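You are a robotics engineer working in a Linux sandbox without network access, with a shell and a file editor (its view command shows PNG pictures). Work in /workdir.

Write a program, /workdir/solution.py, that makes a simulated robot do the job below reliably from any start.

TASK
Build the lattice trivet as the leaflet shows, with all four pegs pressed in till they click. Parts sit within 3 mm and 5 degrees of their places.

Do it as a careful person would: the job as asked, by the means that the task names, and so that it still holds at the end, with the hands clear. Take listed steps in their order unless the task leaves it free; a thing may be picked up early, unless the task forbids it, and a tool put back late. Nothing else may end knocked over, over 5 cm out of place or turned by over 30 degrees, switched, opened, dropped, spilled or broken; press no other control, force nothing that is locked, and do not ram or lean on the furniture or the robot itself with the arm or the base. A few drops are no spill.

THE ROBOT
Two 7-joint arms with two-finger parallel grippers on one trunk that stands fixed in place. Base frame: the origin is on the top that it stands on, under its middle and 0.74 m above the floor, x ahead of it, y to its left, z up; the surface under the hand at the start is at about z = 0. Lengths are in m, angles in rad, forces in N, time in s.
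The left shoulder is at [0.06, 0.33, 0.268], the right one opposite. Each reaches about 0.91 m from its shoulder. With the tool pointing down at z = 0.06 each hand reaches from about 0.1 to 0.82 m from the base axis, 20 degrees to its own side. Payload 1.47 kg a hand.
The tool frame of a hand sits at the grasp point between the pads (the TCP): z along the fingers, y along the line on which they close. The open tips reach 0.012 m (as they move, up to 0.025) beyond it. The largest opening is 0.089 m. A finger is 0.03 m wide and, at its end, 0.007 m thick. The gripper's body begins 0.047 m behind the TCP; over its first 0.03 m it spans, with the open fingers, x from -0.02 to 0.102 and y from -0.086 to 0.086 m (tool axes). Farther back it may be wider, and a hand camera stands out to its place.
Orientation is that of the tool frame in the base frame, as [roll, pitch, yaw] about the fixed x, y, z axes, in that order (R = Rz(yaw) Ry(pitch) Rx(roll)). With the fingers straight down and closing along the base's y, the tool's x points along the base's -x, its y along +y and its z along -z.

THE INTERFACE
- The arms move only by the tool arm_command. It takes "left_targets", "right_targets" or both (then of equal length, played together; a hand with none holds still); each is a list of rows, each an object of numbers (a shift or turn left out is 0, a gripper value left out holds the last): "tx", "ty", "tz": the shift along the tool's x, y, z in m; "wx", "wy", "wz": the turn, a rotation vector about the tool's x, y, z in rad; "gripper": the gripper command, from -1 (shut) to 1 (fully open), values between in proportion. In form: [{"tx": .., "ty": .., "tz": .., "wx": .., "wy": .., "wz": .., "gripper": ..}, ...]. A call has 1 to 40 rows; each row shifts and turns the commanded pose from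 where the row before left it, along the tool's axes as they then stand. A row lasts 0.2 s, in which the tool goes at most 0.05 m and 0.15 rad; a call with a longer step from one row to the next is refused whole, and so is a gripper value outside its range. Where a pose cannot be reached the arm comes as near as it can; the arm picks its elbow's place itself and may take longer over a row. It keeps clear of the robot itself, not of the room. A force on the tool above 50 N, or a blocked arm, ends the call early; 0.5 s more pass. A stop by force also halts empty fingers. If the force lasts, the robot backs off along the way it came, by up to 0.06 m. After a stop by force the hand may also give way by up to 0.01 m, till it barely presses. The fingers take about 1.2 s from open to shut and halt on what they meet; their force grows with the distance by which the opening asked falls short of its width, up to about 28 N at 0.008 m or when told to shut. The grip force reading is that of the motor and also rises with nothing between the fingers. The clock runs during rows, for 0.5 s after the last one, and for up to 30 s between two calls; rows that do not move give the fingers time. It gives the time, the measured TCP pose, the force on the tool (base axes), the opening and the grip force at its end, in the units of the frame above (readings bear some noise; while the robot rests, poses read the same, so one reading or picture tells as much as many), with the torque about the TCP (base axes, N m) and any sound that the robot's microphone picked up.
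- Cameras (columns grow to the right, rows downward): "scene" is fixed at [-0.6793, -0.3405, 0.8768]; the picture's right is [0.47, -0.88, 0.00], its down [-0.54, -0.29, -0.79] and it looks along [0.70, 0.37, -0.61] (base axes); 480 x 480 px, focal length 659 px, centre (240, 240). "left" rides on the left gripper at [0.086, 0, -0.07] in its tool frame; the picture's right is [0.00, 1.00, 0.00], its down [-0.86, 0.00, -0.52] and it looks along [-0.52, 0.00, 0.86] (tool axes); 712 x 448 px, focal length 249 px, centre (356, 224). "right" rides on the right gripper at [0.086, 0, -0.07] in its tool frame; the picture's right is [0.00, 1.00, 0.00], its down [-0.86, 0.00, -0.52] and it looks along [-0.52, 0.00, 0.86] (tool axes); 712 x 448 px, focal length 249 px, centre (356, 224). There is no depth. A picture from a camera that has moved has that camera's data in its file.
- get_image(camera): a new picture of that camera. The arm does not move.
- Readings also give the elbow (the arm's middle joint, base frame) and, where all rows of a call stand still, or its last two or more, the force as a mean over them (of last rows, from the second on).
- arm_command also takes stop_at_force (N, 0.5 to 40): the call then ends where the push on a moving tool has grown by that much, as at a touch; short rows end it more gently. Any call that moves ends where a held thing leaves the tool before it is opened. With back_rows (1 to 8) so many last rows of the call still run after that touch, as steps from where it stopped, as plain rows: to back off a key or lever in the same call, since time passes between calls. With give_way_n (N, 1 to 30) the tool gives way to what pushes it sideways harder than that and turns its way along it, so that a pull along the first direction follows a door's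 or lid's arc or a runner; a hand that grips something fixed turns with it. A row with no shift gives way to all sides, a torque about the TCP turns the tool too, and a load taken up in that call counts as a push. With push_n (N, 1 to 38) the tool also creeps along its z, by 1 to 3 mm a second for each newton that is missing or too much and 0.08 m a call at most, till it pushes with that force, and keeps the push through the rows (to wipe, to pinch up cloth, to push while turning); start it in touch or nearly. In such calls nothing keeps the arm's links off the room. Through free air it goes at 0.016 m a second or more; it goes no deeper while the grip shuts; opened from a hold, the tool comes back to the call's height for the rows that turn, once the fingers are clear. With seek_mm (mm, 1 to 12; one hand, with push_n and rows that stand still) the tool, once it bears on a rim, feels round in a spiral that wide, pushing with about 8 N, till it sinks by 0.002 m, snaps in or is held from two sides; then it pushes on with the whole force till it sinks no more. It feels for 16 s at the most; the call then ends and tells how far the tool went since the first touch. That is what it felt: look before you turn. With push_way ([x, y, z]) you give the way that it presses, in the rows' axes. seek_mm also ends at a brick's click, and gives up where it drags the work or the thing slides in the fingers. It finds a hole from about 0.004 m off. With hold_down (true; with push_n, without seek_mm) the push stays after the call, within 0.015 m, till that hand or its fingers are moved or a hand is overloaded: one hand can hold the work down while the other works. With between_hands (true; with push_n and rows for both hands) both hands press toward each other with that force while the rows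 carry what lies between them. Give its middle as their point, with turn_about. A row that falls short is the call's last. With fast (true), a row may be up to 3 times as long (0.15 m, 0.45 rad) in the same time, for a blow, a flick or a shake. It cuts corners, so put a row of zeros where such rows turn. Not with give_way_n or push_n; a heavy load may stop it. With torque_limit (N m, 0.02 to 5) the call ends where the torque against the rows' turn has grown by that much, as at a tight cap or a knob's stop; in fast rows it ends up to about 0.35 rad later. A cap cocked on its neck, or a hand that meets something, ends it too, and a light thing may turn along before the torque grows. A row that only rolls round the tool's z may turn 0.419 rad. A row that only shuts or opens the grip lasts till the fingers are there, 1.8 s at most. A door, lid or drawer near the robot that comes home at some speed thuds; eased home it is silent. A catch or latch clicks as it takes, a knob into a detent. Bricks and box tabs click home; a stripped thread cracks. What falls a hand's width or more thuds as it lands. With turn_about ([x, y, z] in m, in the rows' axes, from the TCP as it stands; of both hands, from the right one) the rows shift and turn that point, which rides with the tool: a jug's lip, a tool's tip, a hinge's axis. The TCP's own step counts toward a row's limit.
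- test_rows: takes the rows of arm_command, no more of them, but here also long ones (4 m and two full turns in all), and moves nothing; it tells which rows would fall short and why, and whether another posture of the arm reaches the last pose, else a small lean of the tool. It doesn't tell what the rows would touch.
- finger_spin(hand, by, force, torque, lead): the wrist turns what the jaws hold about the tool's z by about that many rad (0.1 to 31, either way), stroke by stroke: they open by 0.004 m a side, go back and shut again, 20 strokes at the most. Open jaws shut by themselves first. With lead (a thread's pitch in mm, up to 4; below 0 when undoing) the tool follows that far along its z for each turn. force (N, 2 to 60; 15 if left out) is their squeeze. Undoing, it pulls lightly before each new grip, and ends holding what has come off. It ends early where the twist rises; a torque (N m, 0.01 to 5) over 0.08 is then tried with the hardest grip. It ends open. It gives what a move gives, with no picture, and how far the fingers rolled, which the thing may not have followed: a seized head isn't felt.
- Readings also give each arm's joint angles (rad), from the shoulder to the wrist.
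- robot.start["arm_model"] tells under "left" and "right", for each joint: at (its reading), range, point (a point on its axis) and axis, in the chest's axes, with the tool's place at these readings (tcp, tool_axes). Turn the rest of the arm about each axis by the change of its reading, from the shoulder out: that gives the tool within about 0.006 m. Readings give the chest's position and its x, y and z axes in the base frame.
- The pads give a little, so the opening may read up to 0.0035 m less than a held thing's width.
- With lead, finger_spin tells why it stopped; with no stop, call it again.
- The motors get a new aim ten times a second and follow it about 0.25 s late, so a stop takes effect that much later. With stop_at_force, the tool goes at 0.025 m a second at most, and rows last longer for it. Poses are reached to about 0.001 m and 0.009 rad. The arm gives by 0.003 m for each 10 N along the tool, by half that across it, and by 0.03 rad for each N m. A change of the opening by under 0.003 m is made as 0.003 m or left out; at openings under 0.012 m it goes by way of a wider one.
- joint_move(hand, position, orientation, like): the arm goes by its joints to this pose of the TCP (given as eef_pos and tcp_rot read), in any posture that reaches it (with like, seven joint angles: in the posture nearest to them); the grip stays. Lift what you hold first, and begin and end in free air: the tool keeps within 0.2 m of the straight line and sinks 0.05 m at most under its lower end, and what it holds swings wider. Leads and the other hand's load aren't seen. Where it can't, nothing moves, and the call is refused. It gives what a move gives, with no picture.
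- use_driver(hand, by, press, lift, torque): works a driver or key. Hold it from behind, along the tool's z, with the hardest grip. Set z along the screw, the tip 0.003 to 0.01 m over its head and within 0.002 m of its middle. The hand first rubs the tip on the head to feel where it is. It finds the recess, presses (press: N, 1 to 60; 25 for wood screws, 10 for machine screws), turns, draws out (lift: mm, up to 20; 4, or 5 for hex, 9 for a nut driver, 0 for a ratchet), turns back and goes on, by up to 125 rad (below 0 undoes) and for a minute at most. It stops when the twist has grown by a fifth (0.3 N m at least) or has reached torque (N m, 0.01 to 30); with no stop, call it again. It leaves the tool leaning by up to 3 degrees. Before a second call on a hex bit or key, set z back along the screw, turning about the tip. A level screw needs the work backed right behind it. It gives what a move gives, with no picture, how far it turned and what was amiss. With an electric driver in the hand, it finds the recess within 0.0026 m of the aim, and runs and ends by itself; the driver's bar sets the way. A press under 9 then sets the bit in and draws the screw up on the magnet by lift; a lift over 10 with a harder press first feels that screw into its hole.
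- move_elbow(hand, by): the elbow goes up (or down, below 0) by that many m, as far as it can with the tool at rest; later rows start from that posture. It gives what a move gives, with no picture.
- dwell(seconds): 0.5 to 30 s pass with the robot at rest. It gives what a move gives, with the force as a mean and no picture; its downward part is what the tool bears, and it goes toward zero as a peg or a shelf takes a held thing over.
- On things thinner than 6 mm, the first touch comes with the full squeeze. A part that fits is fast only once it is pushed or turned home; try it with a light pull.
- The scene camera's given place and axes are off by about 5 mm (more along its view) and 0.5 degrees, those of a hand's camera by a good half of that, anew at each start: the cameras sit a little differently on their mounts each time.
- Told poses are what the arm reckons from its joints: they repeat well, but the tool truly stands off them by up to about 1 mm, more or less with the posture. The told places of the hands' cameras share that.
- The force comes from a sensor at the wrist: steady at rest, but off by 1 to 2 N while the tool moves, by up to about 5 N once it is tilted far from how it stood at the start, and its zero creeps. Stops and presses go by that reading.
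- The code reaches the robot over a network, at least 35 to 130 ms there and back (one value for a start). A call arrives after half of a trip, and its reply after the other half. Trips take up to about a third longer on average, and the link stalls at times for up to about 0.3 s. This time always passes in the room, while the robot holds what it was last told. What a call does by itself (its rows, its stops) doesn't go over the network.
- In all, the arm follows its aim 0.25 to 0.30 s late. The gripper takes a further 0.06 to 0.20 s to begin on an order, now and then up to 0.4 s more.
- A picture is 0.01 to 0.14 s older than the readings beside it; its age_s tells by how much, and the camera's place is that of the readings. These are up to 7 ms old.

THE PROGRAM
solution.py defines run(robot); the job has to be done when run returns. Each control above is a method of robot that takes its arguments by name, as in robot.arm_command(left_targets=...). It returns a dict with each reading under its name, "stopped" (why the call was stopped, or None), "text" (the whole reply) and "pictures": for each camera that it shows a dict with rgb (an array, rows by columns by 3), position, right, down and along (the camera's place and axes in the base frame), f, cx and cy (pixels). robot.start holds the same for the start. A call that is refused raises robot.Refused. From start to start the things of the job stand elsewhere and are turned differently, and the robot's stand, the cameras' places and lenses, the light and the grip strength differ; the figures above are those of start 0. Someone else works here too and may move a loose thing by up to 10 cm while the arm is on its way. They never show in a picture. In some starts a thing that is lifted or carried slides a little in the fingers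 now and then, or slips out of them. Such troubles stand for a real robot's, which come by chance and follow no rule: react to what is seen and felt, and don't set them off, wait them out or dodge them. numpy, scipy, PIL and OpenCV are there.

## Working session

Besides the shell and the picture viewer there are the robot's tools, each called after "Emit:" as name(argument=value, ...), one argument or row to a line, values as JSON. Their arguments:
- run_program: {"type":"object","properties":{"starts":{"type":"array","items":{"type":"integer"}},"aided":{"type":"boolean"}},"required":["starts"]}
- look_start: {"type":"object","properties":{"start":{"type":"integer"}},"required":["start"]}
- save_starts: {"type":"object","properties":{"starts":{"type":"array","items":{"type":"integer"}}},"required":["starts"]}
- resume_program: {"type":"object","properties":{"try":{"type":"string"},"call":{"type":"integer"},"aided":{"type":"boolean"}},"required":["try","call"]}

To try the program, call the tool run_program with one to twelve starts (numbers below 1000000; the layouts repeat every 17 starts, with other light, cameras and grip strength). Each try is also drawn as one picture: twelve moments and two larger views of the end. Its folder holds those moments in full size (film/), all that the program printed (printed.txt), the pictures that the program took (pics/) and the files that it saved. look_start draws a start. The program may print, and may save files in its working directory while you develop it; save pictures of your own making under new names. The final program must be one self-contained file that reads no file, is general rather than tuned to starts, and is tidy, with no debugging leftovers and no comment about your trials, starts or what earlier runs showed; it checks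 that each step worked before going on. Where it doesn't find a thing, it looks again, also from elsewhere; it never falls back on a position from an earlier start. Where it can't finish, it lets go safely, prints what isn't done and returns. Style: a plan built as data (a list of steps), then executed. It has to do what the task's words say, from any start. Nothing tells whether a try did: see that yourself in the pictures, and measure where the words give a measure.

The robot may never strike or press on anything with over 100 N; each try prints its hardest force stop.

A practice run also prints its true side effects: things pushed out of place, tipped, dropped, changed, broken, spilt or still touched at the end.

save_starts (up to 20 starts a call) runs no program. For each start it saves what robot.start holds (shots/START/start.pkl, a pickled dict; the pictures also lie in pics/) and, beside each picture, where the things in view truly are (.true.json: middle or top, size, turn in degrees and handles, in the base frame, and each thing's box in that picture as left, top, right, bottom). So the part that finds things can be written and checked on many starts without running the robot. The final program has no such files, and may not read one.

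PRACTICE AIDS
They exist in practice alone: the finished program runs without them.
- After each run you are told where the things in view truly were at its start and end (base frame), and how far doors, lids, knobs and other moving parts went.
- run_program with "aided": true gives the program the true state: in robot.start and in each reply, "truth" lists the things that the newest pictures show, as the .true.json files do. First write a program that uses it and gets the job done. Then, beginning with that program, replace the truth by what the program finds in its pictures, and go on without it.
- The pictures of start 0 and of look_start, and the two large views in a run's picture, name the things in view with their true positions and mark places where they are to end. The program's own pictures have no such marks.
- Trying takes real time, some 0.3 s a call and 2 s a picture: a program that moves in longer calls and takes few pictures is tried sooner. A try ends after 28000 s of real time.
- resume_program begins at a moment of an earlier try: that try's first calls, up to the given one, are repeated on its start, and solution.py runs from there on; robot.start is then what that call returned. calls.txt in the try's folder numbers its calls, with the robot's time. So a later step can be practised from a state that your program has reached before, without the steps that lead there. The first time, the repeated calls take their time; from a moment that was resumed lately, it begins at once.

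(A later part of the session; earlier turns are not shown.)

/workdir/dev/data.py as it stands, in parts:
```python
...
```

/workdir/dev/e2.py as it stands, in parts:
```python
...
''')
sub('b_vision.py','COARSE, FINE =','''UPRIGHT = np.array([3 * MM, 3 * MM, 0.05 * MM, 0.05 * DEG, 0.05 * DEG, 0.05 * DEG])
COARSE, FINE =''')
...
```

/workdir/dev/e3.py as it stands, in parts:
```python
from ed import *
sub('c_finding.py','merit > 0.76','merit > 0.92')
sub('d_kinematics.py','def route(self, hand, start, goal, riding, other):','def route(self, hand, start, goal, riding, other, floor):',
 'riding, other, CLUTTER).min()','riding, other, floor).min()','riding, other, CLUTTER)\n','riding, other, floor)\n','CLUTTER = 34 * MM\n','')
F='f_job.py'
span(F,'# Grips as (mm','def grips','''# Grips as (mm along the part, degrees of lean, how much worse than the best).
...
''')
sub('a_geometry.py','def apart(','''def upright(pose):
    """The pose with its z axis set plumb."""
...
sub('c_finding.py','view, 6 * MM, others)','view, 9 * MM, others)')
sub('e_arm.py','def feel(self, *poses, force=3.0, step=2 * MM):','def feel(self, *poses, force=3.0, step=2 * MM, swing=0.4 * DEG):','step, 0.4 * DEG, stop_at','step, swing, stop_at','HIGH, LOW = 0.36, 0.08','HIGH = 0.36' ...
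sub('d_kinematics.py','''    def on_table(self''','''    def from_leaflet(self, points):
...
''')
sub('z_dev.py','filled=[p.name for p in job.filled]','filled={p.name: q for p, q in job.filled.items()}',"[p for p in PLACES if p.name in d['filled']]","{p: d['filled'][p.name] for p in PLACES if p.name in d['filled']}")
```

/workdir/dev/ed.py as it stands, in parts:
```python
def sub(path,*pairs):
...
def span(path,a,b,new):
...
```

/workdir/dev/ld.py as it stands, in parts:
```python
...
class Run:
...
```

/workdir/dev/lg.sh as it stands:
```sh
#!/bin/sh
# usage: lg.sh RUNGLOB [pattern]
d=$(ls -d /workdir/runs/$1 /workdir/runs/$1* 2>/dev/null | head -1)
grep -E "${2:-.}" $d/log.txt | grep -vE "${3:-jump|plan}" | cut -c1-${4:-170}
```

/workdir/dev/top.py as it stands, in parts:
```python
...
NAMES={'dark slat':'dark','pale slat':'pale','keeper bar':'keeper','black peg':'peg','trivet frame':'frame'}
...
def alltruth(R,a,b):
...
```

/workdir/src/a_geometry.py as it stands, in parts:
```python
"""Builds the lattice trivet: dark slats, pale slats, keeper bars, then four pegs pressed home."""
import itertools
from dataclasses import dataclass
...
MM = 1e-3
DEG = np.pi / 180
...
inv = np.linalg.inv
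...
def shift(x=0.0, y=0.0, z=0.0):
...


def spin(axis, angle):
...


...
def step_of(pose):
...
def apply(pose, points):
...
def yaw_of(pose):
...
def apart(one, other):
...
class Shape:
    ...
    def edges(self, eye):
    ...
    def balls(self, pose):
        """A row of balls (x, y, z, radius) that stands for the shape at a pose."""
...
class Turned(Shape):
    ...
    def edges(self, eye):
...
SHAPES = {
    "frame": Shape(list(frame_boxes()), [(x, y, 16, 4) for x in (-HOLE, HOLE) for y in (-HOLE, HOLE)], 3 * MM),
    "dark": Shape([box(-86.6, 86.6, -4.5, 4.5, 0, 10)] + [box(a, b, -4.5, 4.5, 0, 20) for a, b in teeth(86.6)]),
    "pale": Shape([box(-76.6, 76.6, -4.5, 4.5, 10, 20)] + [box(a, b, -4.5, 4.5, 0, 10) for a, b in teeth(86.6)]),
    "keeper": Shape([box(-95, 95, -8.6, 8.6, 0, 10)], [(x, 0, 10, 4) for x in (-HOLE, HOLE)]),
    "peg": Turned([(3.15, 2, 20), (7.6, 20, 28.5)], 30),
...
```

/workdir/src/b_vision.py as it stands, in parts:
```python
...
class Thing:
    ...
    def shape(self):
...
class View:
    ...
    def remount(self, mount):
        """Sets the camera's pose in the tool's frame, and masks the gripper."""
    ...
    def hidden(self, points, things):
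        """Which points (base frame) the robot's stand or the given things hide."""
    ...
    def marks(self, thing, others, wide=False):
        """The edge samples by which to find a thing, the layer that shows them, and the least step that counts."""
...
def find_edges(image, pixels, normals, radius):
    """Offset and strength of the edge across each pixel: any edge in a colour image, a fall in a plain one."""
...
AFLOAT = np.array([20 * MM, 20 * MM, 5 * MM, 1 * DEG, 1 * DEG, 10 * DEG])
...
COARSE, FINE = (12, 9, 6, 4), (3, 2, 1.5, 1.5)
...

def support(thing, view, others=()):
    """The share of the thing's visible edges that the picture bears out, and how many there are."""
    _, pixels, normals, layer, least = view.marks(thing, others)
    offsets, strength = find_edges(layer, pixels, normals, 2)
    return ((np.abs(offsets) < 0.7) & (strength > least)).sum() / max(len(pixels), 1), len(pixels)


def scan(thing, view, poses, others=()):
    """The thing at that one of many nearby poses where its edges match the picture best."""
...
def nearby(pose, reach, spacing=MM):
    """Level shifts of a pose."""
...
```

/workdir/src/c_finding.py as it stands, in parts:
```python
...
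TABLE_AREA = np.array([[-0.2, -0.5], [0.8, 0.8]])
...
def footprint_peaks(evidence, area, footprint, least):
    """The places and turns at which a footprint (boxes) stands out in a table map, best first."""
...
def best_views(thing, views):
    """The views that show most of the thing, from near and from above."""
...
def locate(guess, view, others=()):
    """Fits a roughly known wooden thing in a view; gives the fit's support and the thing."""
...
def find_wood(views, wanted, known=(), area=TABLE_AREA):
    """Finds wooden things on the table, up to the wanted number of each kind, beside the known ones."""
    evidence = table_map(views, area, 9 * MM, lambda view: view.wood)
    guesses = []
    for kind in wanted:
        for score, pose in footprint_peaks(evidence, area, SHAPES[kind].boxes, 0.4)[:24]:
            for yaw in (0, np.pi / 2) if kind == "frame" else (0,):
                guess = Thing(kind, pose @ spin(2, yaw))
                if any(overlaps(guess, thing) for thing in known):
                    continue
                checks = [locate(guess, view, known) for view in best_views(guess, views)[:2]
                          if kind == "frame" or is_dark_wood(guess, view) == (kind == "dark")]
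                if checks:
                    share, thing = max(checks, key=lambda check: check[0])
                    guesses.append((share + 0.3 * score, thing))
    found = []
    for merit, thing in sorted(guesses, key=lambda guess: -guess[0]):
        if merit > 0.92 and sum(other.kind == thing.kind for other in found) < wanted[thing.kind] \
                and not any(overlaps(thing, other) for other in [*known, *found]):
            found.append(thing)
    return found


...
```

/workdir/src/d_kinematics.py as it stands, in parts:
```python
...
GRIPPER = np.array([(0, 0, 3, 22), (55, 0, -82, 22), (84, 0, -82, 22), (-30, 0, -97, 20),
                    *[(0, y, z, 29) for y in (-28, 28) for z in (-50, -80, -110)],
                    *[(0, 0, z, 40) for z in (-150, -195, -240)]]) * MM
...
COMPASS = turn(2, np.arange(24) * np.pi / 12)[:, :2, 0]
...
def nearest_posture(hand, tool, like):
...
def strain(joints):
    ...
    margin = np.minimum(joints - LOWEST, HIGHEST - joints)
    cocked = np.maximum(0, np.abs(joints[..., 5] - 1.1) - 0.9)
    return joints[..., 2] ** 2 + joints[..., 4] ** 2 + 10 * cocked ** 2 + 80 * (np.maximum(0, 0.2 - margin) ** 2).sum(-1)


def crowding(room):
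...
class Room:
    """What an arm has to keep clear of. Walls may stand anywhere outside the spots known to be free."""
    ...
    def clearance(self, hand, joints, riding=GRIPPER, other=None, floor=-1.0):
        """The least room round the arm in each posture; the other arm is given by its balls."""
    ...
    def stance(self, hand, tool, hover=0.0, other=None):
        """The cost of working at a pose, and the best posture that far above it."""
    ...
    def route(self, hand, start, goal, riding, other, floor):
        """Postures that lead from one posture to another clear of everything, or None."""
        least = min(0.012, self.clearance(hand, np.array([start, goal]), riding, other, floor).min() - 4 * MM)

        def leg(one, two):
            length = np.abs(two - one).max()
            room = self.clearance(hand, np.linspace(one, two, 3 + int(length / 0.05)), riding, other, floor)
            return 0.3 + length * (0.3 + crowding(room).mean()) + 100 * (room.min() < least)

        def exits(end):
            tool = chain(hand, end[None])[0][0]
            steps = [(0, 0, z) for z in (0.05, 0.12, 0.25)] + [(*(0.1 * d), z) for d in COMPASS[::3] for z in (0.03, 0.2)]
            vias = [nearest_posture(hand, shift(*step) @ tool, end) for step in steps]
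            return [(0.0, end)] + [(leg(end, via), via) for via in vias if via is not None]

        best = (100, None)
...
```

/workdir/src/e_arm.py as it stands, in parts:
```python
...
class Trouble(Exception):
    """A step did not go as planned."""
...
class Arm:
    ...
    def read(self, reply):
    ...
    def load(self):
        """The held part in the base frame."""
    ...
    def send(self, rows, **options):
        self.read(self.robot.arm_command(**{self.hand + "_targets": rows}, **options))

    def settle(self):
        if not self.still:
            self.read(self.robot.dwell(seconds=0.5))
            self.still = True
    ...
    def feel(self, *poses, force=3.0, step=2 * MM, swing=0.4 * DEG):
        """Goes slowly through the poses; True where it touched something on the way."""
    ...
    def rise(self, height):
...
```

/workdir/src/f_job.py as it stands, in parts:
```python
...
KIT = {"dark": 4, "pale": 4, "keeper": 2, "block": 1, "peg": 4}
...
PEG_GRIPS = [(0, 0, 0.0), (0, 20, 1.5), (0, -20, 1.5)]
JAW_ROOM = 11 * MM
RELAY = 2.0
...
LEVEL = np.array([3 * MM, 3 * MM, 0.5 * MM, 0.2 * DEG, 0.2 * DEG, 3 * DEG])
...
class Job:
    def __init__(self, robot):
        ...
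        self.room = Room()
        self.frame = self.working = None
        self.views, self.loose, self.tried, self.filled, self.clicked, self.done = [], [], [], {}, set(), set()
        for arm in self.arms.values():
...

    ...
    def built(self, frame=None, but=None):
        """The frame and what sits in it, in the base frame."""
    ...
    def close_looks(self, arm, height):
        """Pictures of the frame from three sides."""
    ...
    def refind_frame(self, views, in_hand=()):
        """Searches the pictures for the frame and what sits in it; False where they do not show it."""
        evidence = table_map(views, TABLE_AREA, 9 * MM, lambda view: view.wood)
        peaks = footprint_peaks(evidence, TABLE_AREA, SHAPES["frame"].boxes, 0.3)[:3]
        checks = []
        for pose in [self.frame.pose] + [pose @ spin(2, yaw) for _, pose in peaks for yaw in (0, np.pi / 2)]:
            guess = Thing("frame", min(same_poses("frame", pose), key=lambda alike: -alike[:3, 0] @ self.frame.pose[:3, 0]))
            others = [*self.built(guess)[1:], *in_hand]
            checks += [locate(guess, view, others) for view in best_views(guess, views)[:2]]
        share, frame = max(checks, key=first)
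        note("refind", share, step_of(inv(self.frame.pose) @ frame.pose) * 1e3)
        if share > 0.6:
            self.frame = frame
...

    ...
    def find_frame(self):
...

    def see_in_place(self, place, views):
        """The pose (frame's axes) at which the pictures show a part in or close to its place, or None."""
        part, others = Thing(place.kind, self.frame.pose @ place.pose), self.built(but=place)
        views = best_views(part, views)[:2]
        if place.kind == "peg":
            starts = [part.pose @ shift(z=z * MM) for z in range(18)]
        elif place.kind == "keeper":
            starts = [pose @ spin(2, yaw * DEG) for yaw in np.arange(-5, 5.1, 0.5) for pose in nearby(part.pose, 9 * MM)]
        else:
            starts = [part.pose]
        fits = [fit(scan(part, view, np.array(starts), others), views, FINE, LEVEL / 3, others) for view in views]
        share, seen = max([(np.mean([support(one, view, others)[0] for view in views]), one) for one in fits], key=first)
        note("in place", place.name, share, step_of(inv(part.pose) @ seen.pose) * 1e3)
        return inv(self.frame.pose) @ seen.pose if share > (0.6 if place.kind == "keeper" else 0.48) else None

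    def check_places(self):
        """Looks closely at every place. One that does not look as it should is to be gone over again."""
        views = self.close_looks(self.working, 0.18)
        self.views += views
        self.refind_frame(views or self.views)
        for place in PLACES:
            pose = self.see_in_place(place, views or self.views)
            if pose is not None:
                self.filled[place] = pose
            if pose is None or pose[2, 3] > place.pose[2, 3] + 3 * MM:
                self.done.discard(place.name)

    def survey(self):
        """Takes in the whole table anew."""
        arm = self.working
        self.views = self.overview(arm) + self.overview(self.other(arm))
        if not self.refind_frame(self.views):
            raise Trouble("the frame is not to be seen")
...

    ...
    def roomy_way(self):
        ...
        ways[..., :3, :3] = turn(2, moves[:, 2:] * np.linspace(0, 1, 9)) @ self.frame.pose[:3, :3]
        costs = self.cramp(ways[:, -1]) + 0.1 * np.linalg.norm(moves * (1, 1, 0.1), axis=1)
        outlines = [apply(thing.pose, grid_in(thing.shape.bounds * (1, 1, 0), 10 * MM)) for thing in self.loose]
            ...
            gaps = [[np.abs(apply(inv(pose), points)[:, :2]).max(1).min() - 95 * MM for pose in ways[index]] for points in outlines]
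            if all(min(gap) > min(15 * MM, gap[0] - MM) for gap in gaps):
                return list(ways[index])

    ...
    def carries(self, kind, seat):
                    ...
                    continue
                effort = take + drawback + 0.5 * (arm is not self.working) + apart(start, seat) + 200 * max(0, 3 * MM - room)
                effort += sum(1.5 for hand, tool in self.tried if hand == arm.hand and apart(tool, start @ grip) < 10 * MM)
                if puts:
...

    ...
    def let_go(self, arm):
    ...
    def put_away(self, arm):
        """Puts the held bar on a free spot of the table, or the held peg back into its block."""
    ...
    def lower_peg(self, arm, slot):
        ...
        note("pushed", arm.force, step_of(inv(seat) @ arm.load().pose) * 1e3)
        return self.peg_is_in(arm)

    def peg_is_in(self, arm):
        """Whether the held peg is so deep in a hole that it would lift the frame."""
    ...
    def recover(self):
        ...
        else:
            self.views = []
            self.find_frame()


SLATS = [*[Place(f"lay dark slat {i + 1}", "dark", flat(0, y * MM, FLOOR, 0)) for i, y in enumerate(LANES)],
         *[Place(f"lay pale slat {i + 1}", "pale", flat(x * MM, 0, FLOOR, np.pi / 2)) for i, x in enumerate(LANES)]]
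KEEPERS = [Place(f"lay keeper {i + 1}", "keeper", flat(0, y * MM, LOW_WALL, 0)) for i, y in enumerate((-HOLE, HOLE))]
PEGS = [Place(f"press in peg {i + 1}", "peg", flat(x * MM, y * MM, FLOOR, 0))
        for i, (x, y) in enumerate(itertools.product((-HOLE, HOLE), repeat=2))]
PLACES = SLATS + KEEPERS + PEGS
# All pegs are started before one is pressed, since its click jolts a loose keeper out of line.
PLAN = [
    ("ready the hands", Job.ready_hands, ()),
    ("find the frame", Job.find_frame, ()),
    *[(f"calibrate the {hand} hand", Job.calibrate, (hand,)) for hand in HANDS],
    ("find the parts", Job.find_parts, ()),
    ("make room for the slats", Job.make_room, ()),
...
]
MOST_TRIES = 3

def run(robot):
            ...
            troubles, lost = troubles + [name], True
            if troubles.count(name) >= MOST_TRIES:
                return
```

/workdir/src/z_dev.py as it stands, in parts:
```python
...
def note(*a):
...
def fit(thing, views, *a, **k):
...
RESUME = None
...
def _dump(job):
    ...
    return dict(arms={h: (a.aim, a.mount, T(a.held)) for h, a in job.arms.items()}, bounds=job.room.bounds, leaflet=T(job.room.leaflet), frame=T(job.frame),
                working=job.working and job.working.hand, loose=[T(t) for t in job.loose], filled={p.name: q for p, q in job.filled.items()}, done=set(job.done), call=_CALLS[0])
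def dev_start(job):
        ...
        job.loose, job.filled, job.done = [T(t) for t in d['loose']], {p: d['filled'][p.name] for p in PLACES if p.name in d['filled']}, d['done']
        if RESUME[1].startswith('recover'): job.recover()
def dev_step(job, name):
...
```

View /workdir/dev/z.png

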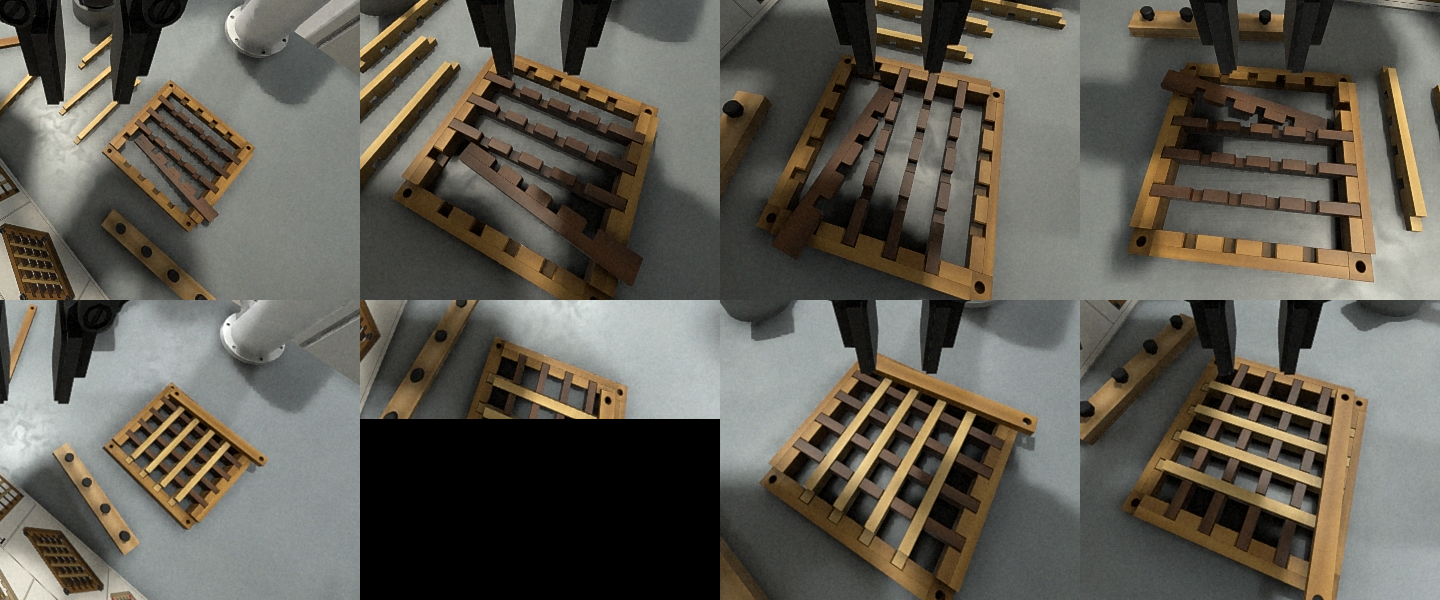

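```bash
cd /workdir; sh dev/lg.sh 027_start2 'no way|TROUBLE|STEP (rec|lay kee)|plan keeper|held|cannot|refused' zzz 150 | awk '/STEP lay keeper/{f=1} f' | head -50 | cut -c1-140; sh dev/lg.sh 027_start1 . 'jump' 150 | awk '/^\[78/{f=1} f' | head -24
```

```text
[56|405] STEP lay keeper 1
[56|405] plan keeper [(0.5, 'l', 0, False), (0.5, 'l', 0, False), (1.5, 'l', -32, False), (1.5, 'l', -32, False)]
[58|419] held (0.85, 193) [-0.33 -0.36 -0.51  0.19 -4.19  3.16] 17.2 T[1. 1. 0.] tilt 0
[59|424] held (0.85, 193) [-0.03  0.23 -0.1  -0.02 -2.14 -0.9 ] 17.2 T[0. 0. 1.] tilt 0
[60|427] held (0.85, 193) [ 0.01  0.01  0.08 -0.04  0.76  0.21] 17.2 T[-0.  1.  1.] tilt 1
[61|440] STEP lay keeper 2
[61|440] plan keeper [(2.8, 'r', 0, False), (3.0, 'l', -32, False), (3.2, 'l', 0, False), (3.6, 'r', 32, False)]
[63|458] held (0.87, 192) [ 0.01  0.3  -0.11  0.23 -1.35 -0.48] 17.2 T[ 0. -0.  1.] tilt 0
[63|459] no way right 0.0007461 [0.22 0.16 0.05]
[63|460] no way right 9.891e-06 [0.22 0.16 0.05]
[63|461] no way right 6.954e-06 [ 0.17 -0.08  0.03]
[63|462] no way right 0.001885 [ 0.17 -0.08  0.03]
[63|463] no way right 0.001715 [ 0.2  -0.08  0.03]
[63|464] no way right 1.954e-05 [ 0.2  -0.08  0.03]
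[63|465] no way right 1.264e-05 [ 0.17 -0.08  0.03]
[63|466] no way right 0.1636 [ 0.17 -0.08  0.03]
[63|467] no way right 0.01005 [0.17 0.01 0.03]
[63|468] no way right 1.607 [0.17 0.01 0.03]
[63|469] no way right 0.04452 [ 0.2  -0.11  0.03]
[63|470] no way right 0.02223 [ 0.2  -0.11  0.03]
[63|471] no way right 5.294e-05 [ 0.17 -0.08  0.03]
[63|472] no way right 0.0002078 [ 0.17 -0.08  0.03]
[63|473] no way right 0.04418 [ 0.2  -0.11  0.03]
[63|474] no way right 0.2334 [ 0.2  -0.11  0.03]
[63|475] no way right 0.0006497 [ 0.17 -0.08  0.03]
[63|476] no way right 0.554 [ 0.17 -0.08  0.03]
[63|476] TROUBLE there is no free spot for the part
[63|476] STEP recover0
[66|487] held (0.85, 187) [-0.07 -0.05 -0.33 -0.01  2.12  4.85] 17.2 T[-0. -0.  1.] tilt 1
[75|521] STEP lay keeper 2
[75|528] TROUBLE the part does not sit in its place
[75|528] STEP recover1
[85|562] STEP lay keeper 2
[85|562] plan keeper [(0.3, 'r', 0, False), (0.4, 'r', 0, False), (1.4, 'r', -32, False), (1.4, 'l', 0, False)]
[87|576] held (0.86, 190) [-0.35  0.29 -0.29  0.11 -5.84 -0.23] 17.2 T[ 0. -0.  1.] tilt 0
[88|581] held (0.88, 189) [-0.17  0.08  0.47 -0.23  4.   -1.78] 17.2 T[ 0. -0.  1.] tilt 0
[89|584] held (0.84, 189) [-0.03 -0.02  0.11  0.01  1.58  0.46] 17.2 T[-0. -0.  0.] tilt 0
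[92|612] held (0.92, 51) [ 0.78  0.28 -0.05 -0.18 -0.2  -0.  ] 15.3 T[-0. -1. -0.] tilt 0
[93|618] held (0.84, 51) [ 0.15 -0.03 -0.22 -0.06 -0.52 -0.  ] 15.3 T[-0. -1.  0.] tilt 0
[94|621] held (0.84, 51) [ 0.23  0.01 -0.2  -0.01 -0.75 -0.  ] 15.3 T[-1. -0.  0.] tilt 0
[95|632] held (1.0, 52) [ 0.01 -0.   -0.26 -0.37 -1.18 -0.  ] 15.5 T[-1. -0.  0.] tilt 0
[96|635] held (1.0, 52) [ 0.25  0.   -0.21 -0.15 -1.55 -0.  ] 15.5 T[-1.  0.  1.] tilt 0
[97|650] held (1.0, 51) [ 0.21 -0.   -0.15 -0.13 -1.46 -0.  ] 15.5 T[-1. -1.  1.] tilt 1
[99|669] held (0.9, 52) [ 0.91  0.44  0.11 -0.04  0.4  -0.  ] 15.3 T[-0.  0. -0.] tilt 1
[100|674] held (0.83, 52) [ 0.1  -0.01 -0.23  0.06 -0.67  0.  ] 15.3 T[-1. -0.  0.] tilt 1
[101|677] held (0.83, 52) [ 0.34  0.01 -0.18  0.18 -1.57  0.  ] 15.3 T[-1. -1.  0.] tilt 1
[102|689] held (0.96, 51) [-0.05  0.02 -0.28  0.3  -1.64  0.  ] 15.5 T[-0. -0.  0.] tilt 1
[103|692] held (1.0, 52) [ 0.21  0.01 -0.23  0.4  -1.9   0.  ] 15.5 T[-1.  0.  0.] tilt 1
[106|721] held (0.84, 51) [ 0.61  0.31 -0.15 -0.09 -1.03  0.  ] 15.3 T[-0. -1. -0.] tilt 1
[107|726] held (0.9, 51) [ 0.17  0.   -0.23  0.07 -0.53  0.  ] 15.3 T[-0. -0.  0.] tilt 0
[78|464] found True {}
[78|464] STEP make room for the slats
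[78|464] room [0.] []
[78|464] STEP make room for the pegs
[78|464] room [0.] []
[78|464] STEP lay pale slat 4
[78|464] plan pale [(0.4, 'l', 0, False), (0.6, 'l', 0, False), (1.0, 'r', 0, False), (1.1, 'r', 0, False)]
[79|471] see pale 0.9801 [ 0.06 -0.03  0.17  0.2   1.88 -0.42] -0.2137
[79|475] grip 8.7 [-0.01 -0.06 -0.15 -1.59  0.   -2.65]
[80|478] held (0.89, 115) [ 0.41  0.17  0.09 -0.87  0.13  1.27] 8.7 T[-1. -0.  1.] tilt 1
[81|485] held (0.91, 115) [-0.18  0.03  0.19  0.17  1.48 -0.13] 8.7 T[ 0. -0. -0.] tilt 1
[81|485] frame (0.79, 612) [-0.07  0.19  0.14 -2.44 -0.84  1.72]
[82|488] held (0.9, 115) [-0.09 -0.04  0.19 -0.71  2.33  0.24] 8.7 T[-0. -1. -0.] tilt 1
[82|488] frame (0.78, 603) [ 0.16 -0.25 -0.14  0.4   2.61 -0.11]
[82|495] entered False 6.72 [-0.7  0.2  1.3]
[82|501] press 6 0.5689 [-0.5  0.5  0.1]
[83|505] frame (0.83, 625) [ 0.08 -0.59  0.37 -0.49 -1.65 -3.11]
[83|505] in place lay pale slat 4 0.9767 [ 0.51 -0.22  0.02 -0.    0.14  1.57]
[83|505] STEP lay keeper 1
[83|512] press 6 -10.19 [-0.1  0.4 -0.1]
[83|512] TROUBLE the part does not sit in its place
[83|512] STEP recover1
[90|537] refind 0.8423 [ 1.19 -0.52  0.83 -0.8  -2.27  2.09]
[93|547] refind 0.8779 [-0.99  0.55 -0.15  6.34  3.37 -0.88]
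```

```bash
cd /workdir/dev; cat > w8.py <<'E'
from ld import *
R=Run('027_start2'); S=pickle.load(open('/workdir/runs/027_start2/states.pkl','rb'))['recover0']
room=Room(); room.bounds=S['bounds']; room.leaflet=Thing(*S['leaflet'])
aim,_,held=S['arms']['right']; held=Thing(*held); riding=np.vstack([GRIPPER,held.shape.balls(held.pose)])
print(aim, held.pose)
j=room.stance('right',aim)[1]; print(j)
for z in (0,.01,.02,.03,.05,.08,.12,.25):
    q=nearest_posture('right',shift(z=z)@aim,j); c,r=balls('right',q[None],riding); print(z,room.clearance('right',q[None],riding,None,0.034),room.clearance('right',q[None],riding), (c[0,:,2]-r).min())
print(S['filled'].keys(), [ (k,v[2,3]) for k,v in S['filled'].items()])
E
python w8.py
```

```text
[[ 0.55 -0.84  0.   -0.01]
 [-0.84 -0.55  0.   -0.13]
 [ 0.    0.   -1.    0.07]
 [ 0.    0.    0.    1.  ]] [[-1.    0.    0.    0.  ]
 [ 0.    1.    0.    0.  ]
 [-0.    0.   -1.    0.03]
 [ 0.    0.    0.    1.  ]]
[ 1.54 -0.76  0.54  3.1   0.51  0.8   2.56]
0 [0.02] [0.02] 0.04425940919196178
0.01 [0.02] [0.02] 0.054259409191961636
0.02 [0.02] [0.02] 0.06425940919196163
0.03 [0.01] [0.01] 0.0742594091919616
0.05 [0.] [0.] 0.09425940919196171
0.08 [-0.01] [-0.01] 0.12425940919196163
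0.12 [-0.02] [-0.02] 0.1642594091919616
0.25 [-0.01] [-0.01] 0.29425940919196164
dict_keys(['lay dark slat 1', 'lay dark slat 2', 'lay dark slat 3', 'lay dark slat 4', 'lay pale slat 1', 'lay pale slat 2', 'lay pale slat 3', 'lay pale slat 4', 'lay keeper 1']) [('lay dark slat 1', np.float64(0.005998078840787949)), ('lay dark slat 2', np.float64(0.00606011887230176)), ('lay dark slat 3', np.float64(0.006069875947386213)), ('lay dark slat 4', np.float64(0.0059516132554303675)), ('lay pale slat 1', np.float64(0.0060547106533981295)), ('lay pale slat 2', np.float64(0.006046175458246685)), ('lay pale slat 3', np.float64(0.006017182253085473)), ('lay pale slat 4', np.float64(0.0060373431569420944)), ('lay keeper 1', np.float64(0.016043338293703423))]
```

```bash
cd /workdir; cp -r src old/src4; cd dev; cat > e4.py <<'E'
from ed import *
sub('b_vision.py','''def support(thing, view, others=()):
    """The share of the thing's visible edges that the picture bears out, and how many there are."""
    _, pixels, normals, layer, least = view.marks(thing, others)
    offsets, strength = find_edges(layer, pixels, normals, 2)
    return ((np.abs(offsets) < 0.7) & (strength > least)).sum() / max(len(pixels), 1), len(pixels)
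''','''def borne_out(pixels, normals, layer, least):
    offsets, strength = find_edges(layer, pixels, normals, 2)
    return (np.abs(offsets) < 0.7) & (strength > least)


def support(thing, view, others=()):
    """The share of the thing's visible edges that the picture bears out, and how many there are."""
    hits = borne_out(*view.marks(thing, others)[1:])
    return hits.sum() / max(len(hits), 1), len(hits)


def presence(thing, view, others):
    """The thing's support, lessened where the picture shows edges that it ought to hide."""
    shown = []
    for other in others:
        points, pixels, normals = view.edges(other, [rest for rest in others if rest is not other])
        covered = view.hidden(apply(other.pose, points), [thing])
        shown += list(borne_out(pixels[covered], normals[covered], view.image, 4))
    return support(thing, view, others)[0] - 0.5 * sum(shown) / max(len(shown), 1)
''')
sub('c_finding.py','best_views(guess, views)[:2]\n                          if kind','best_views(guess, views)[:4]\n                          if kind',
 'guesses.append((share + 0.3 * score, thing))','guesses.append((share + 0.4 * score, thing))','merit > 0.92','merit > 0.97')
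sub('d_kinematics.py','''    cocked = np.maximum(0, np.abs(joints[..., 5] - 1.1) - 0.9)
    return joints[..., 2] ** 2 + joints[..., 4] ** 2 + 10 * cocked ** 2 + 80 * (np.maximum(0, 0.2 - margin) ** 2).sum(-1)
''','''    cocked, folded = np.maximum(0, np.abs(joints[..., 5] - 1.1) - 0.9), np.maximum(0, joints[..., 3] - 2.87)
    return (joints[..., 2] ** 2 + joints[..., 4] ** 2 + 10 * cocked ** 2 + 130 * folded ** 2
            + 80 * (np.maximum(0, 0.2 - margin) ** 2).sum(-1))
''','''        least = min(0.012, self''','''        least = min(0.0, self''',
'''            return 0.3 + length * (0.3 + crowding(room).mean()) + 100 * (room.min() < least)''',
'''            return 0.3 + length * (0.3 + crowding(room).mean()) + crowding(room).max() + 100 * (room.min() < least)''',
'''            steps = [(0, 0, z) for z in (0.05, 0.12, 0.25)] + [(*(0.1 * d), z) for d in COMPASS[::3] for z in (0.03, 0.2)]
''','''            steps = [(0, 0, z) for z in (0.05, 0.12, 0.25)]
            steps += [(*(far * way), z) for way in COMPASS[::3] for far, z in ((0.06, 0.01), (0.1, 0.03), (0.1, 0.2))]
''')
sub('e_arm.py','''        self.read(self.robot.arm_command(**{self.hand + "_targets": rows}, **options))
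''','''        try:
            self.read(self.robot.arm_command(**{self.hand + "_targets": rows}, **options))
        except self.robot.Refused as refusal:
            raise Trouble(f"the {self.hand} arm refused: {refusal}")
''')
sub('f_job.py','JAW_ROOM = 11 * MM','JAW_ROOM = 8 * MM')
span('f_job.py','        peaks = footprint_peaks(evidence, TABLE_AREA, SHAPES["frame"]','        note("refind"','''        peaks = footprint_peaks(evidence, TABLE_AREA, SHAPES["frame"].boxes, 0.3)[:3]
        checks = []
        for pose in [self.frame.pose] + [pose @ spin(2, k * np.pi / 2) for _, pose in peaks for k in range(4)]:
            guess, turned = Thing("frame", pose), abs(yaw_of(inv(self.frame.pose) @ pose))
            for view in best_views(guess, views)[:2] if turned <= np.pi / 2 else ():
                share, frame = locate(guess, view, [*self.built(guess)[1:], *in_hand])
                checks.append((share - 0.15 * (turned > np.pi / 4), frame))
        share, frame = max(checks, key=first, default=(0, None))
''')
span('f_job.py','    def see_in_place','    def survey','''    def see_in_place(self, place, views):
        """The pose (frame's axes) at which the pictures show a part in or close to its place, or None."""
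        if place.kind == "peg":
            starts = [pose @ shift(z=z * MM) for z in np.arange(0, 18, 0.5) for pose in nearby(place.pose, 2 * MM)]
        elif place.kind == "keeper":
            starts = [pose @ spin(2, yaw * DEG) for yaw in np.arange(-5, 5.1, 0.5) for pose in nearby(place.pose, 9 * MM)]
        else:
            starts = [place.pose]
        checks = []
        for view in best_views(Thing(place.kind, self.frame.pose @ place.pose), views)[:2]:
            frame = fit(self.frame, [view], FINE, AFLOAT, self.built()[1:])
            others = self.built(frame, but=place)
            part = scan(Thing(place.kind, frame.pose @ place.pose), view, frame.pose @ np.array(starts), others)
            part = fit(part, [view], FINE, LEVEL / 3, others)
            checks.append((presence(part, view, others), inv(frame.pose) @ part.pose))
        share, pose = max(checks, key=first)
        note("in place", place.name, share, step_of(inv(place.pose) @ pose) * 1e3)
        return pose if share > 0.32 else None

    def check_places(self):
        """Looks closely at every place. One that does not look as it should is to be gone over again."""
        views = self.close_looks(self.working, 0.18)
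        self.views += views
        self.refind_frame(views)
        for place in PLACES:
            pose = self.see_in_place(place, views or self.views)
            if pose is None:
                self.done.discard(place.name)
            else:
                self.filled[place] = pose

''')
sub('f_job.py','0.1 * np.linalg.norm(moves','0.2 * np.linalg.norm(moves','min(15 * MM, gap[0] - MM)','min(24 * MM, gap[0] - MM)',
 '+ apart(start, seat) + 200','+ 200',
 '''                effort += sum(1.5 for''','''                effort += 15 * apart(start, self.frame.pose) * (kind != "peg")
                effort += sum(1.5 for''',
 '''        return self.peg_is_in(arm)
''','''        return arm.holding and self.peg_is_in(arm)
''')
sub('f_job.py','''            self.views = []
            self.find_frame()
''','''            self.views = []
            self.find_frame()

    def set_down(self):
        """Lowers what is still held onto whatever lies below."""
        arm = self.working
        if arm.held:
            arm.feel(shift(z=-arm.load().pose[2, 3]) @ arm.aim, step=4 * MM)
            self.let_go(arm)
            arm.rise(0.08)

    def give_up(self):
        for action in (self.back_off, lambda: self.working.held and self.put_away(self.working), self.set_down, self.stand_back):
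            with contextlib.suppress(Trouble):
                action()
''','MOST_TRIES = 3','MOST_TRIES = 5','''            if troubles.count(name) >= MOST_TRIES:
                return
''','''            if troubles.count(name) >= MOST_TRIES:
                job.give_up()
                print("Not done:", ", ".join(step[0] for step in PLAN if step[0] not in job.done))
                return
''','''        self.frame = self.working = None
''','''        self.frame, self.working = None, self.arms["right"]
''')
sub('a_geometry.py','import itertools','import contextlib\nimport itertools')
sub('z_dev.py','done=set(job.done),','done=set(job.done), clicked={p.name for p in job.clicked},',"        if RESUME[1].startswith","        job.clicked = {p for p in PLACES if p.name in d.get('clicked', ())}\n        if RESUME[1].startswith")
E
python e4.py; cd ..; sh build.sh; cat dev/p5.py | head -30
```

```text
from p3 import *
import types
ims=[]
for s,mv in [(1,None),(1,(0.214,0.224,-149)),(2,None),(12,None),(12,'late'),(13,None),(14,None),(0,None),(6,(0.19,0.19,-150))]:
    room,T=room_of(s); job=Job.__new__(Job); job.room=room; job.filled={}
    job.frame=[t for t in T if t.kind=='frame'][0]; job.loose=[t for t in T if t.kind not in('frame','leaflet')]
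    if s!=14: 
        P=[t.pose for t in T if t.kind=='peg']; job.loose.append(Thing('block',at_height(P[0],0))); job.loose[-1].pose[:2,3]=np.mean([p[:2,3] for p in P],0)
    if mv=='late':
        job.frame=Thing('frame',last); job.filled={p:p.pose for p in SLATS[:-1]}; pale=sorted([t for t in job.loose if t.kind=='pale'],key=lambda t:-apart(t.pose,job.frame.pose))[0]
        job.loose=[t for t in job.loose if t.kind not in('dark','pale') or t is pale]
    elif mv: job.frame=Thing('frame',flat(mv[0],mv[1],0,mv[2]*DEG))
    t0=time.time(); w=job.roomy_way(); last=w[-1] if w else job.frame.pose
    d=lambda P,k:round(float(min(apart(P@p.pose,shift(*BASES['left'])) for p in PLACES if p.kind==k)),3)
    print(s,mv,job.cramp(np.array([job.frame.pose,last]))*1e3,(last-job.frame.pose)[:2,3]*1e3,round(wrap(yaw_of(last)-yaw_of(job.frame.pose))/DEG),[d(last,k) for k in ('dark','pale','keeper','peg')],round(min(apart(last@p.pose,np.eye(4)) for p in PEGS),3),round(time.time()-t0,1))
```

```bash
cd /workdir/dev; cat > w9.py <<'E'
from top import *
for d in sorted(glob.glob('/workdir/runs/027*')):
    run=d.split('/')[-1]; R=Run(run); ST=pickle.load(open(d+'/states.pkl','rb')); S=ST['make room for the slats']
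    import re
    n=[int(re.match(r'\[(\d+)',l).group(1)) for l in open(d+'/log.txt') if ' found ' in l][0]
    views=[R.view(i) for i in range(n)]
    for v in views: v.remount(S['arms'][v.hand][1])
    T=alltruth(R,0,n); t0=time.time()
    F=find_wood(views,{k:c+1 for k,c in KIT.items() if k!='peg'},[Thing(*S['frame'])])
    e=[(f.kind,min((np.linalg.norm(f.pose[:2,3]-t['centre'][:2]) for t in T if NAMES.get(t['name'],'block' if 'block' in t['name'] else '')==f.kind),default=9)) for f in F]
    print(run,n,len(F),[(k,round(x*1e3)) for k,x in e if x>0.004],round(time.time()-t0))
E
python w9.py
```

```text
027_start0 14 11 [] 15
027_start1 14 11 [] 12
027_start11 14 11 [] 15
027_start12 13 10 [('keeper', 7)] 18
027_start13 14 11 [('dark', 4)] 13
027_start14 22 11 [] 16
027_start2 14 11 [('keeper', 14)] 13
027_start7 22 11 [('keeper', 5), ('pale', 6)] 17
```

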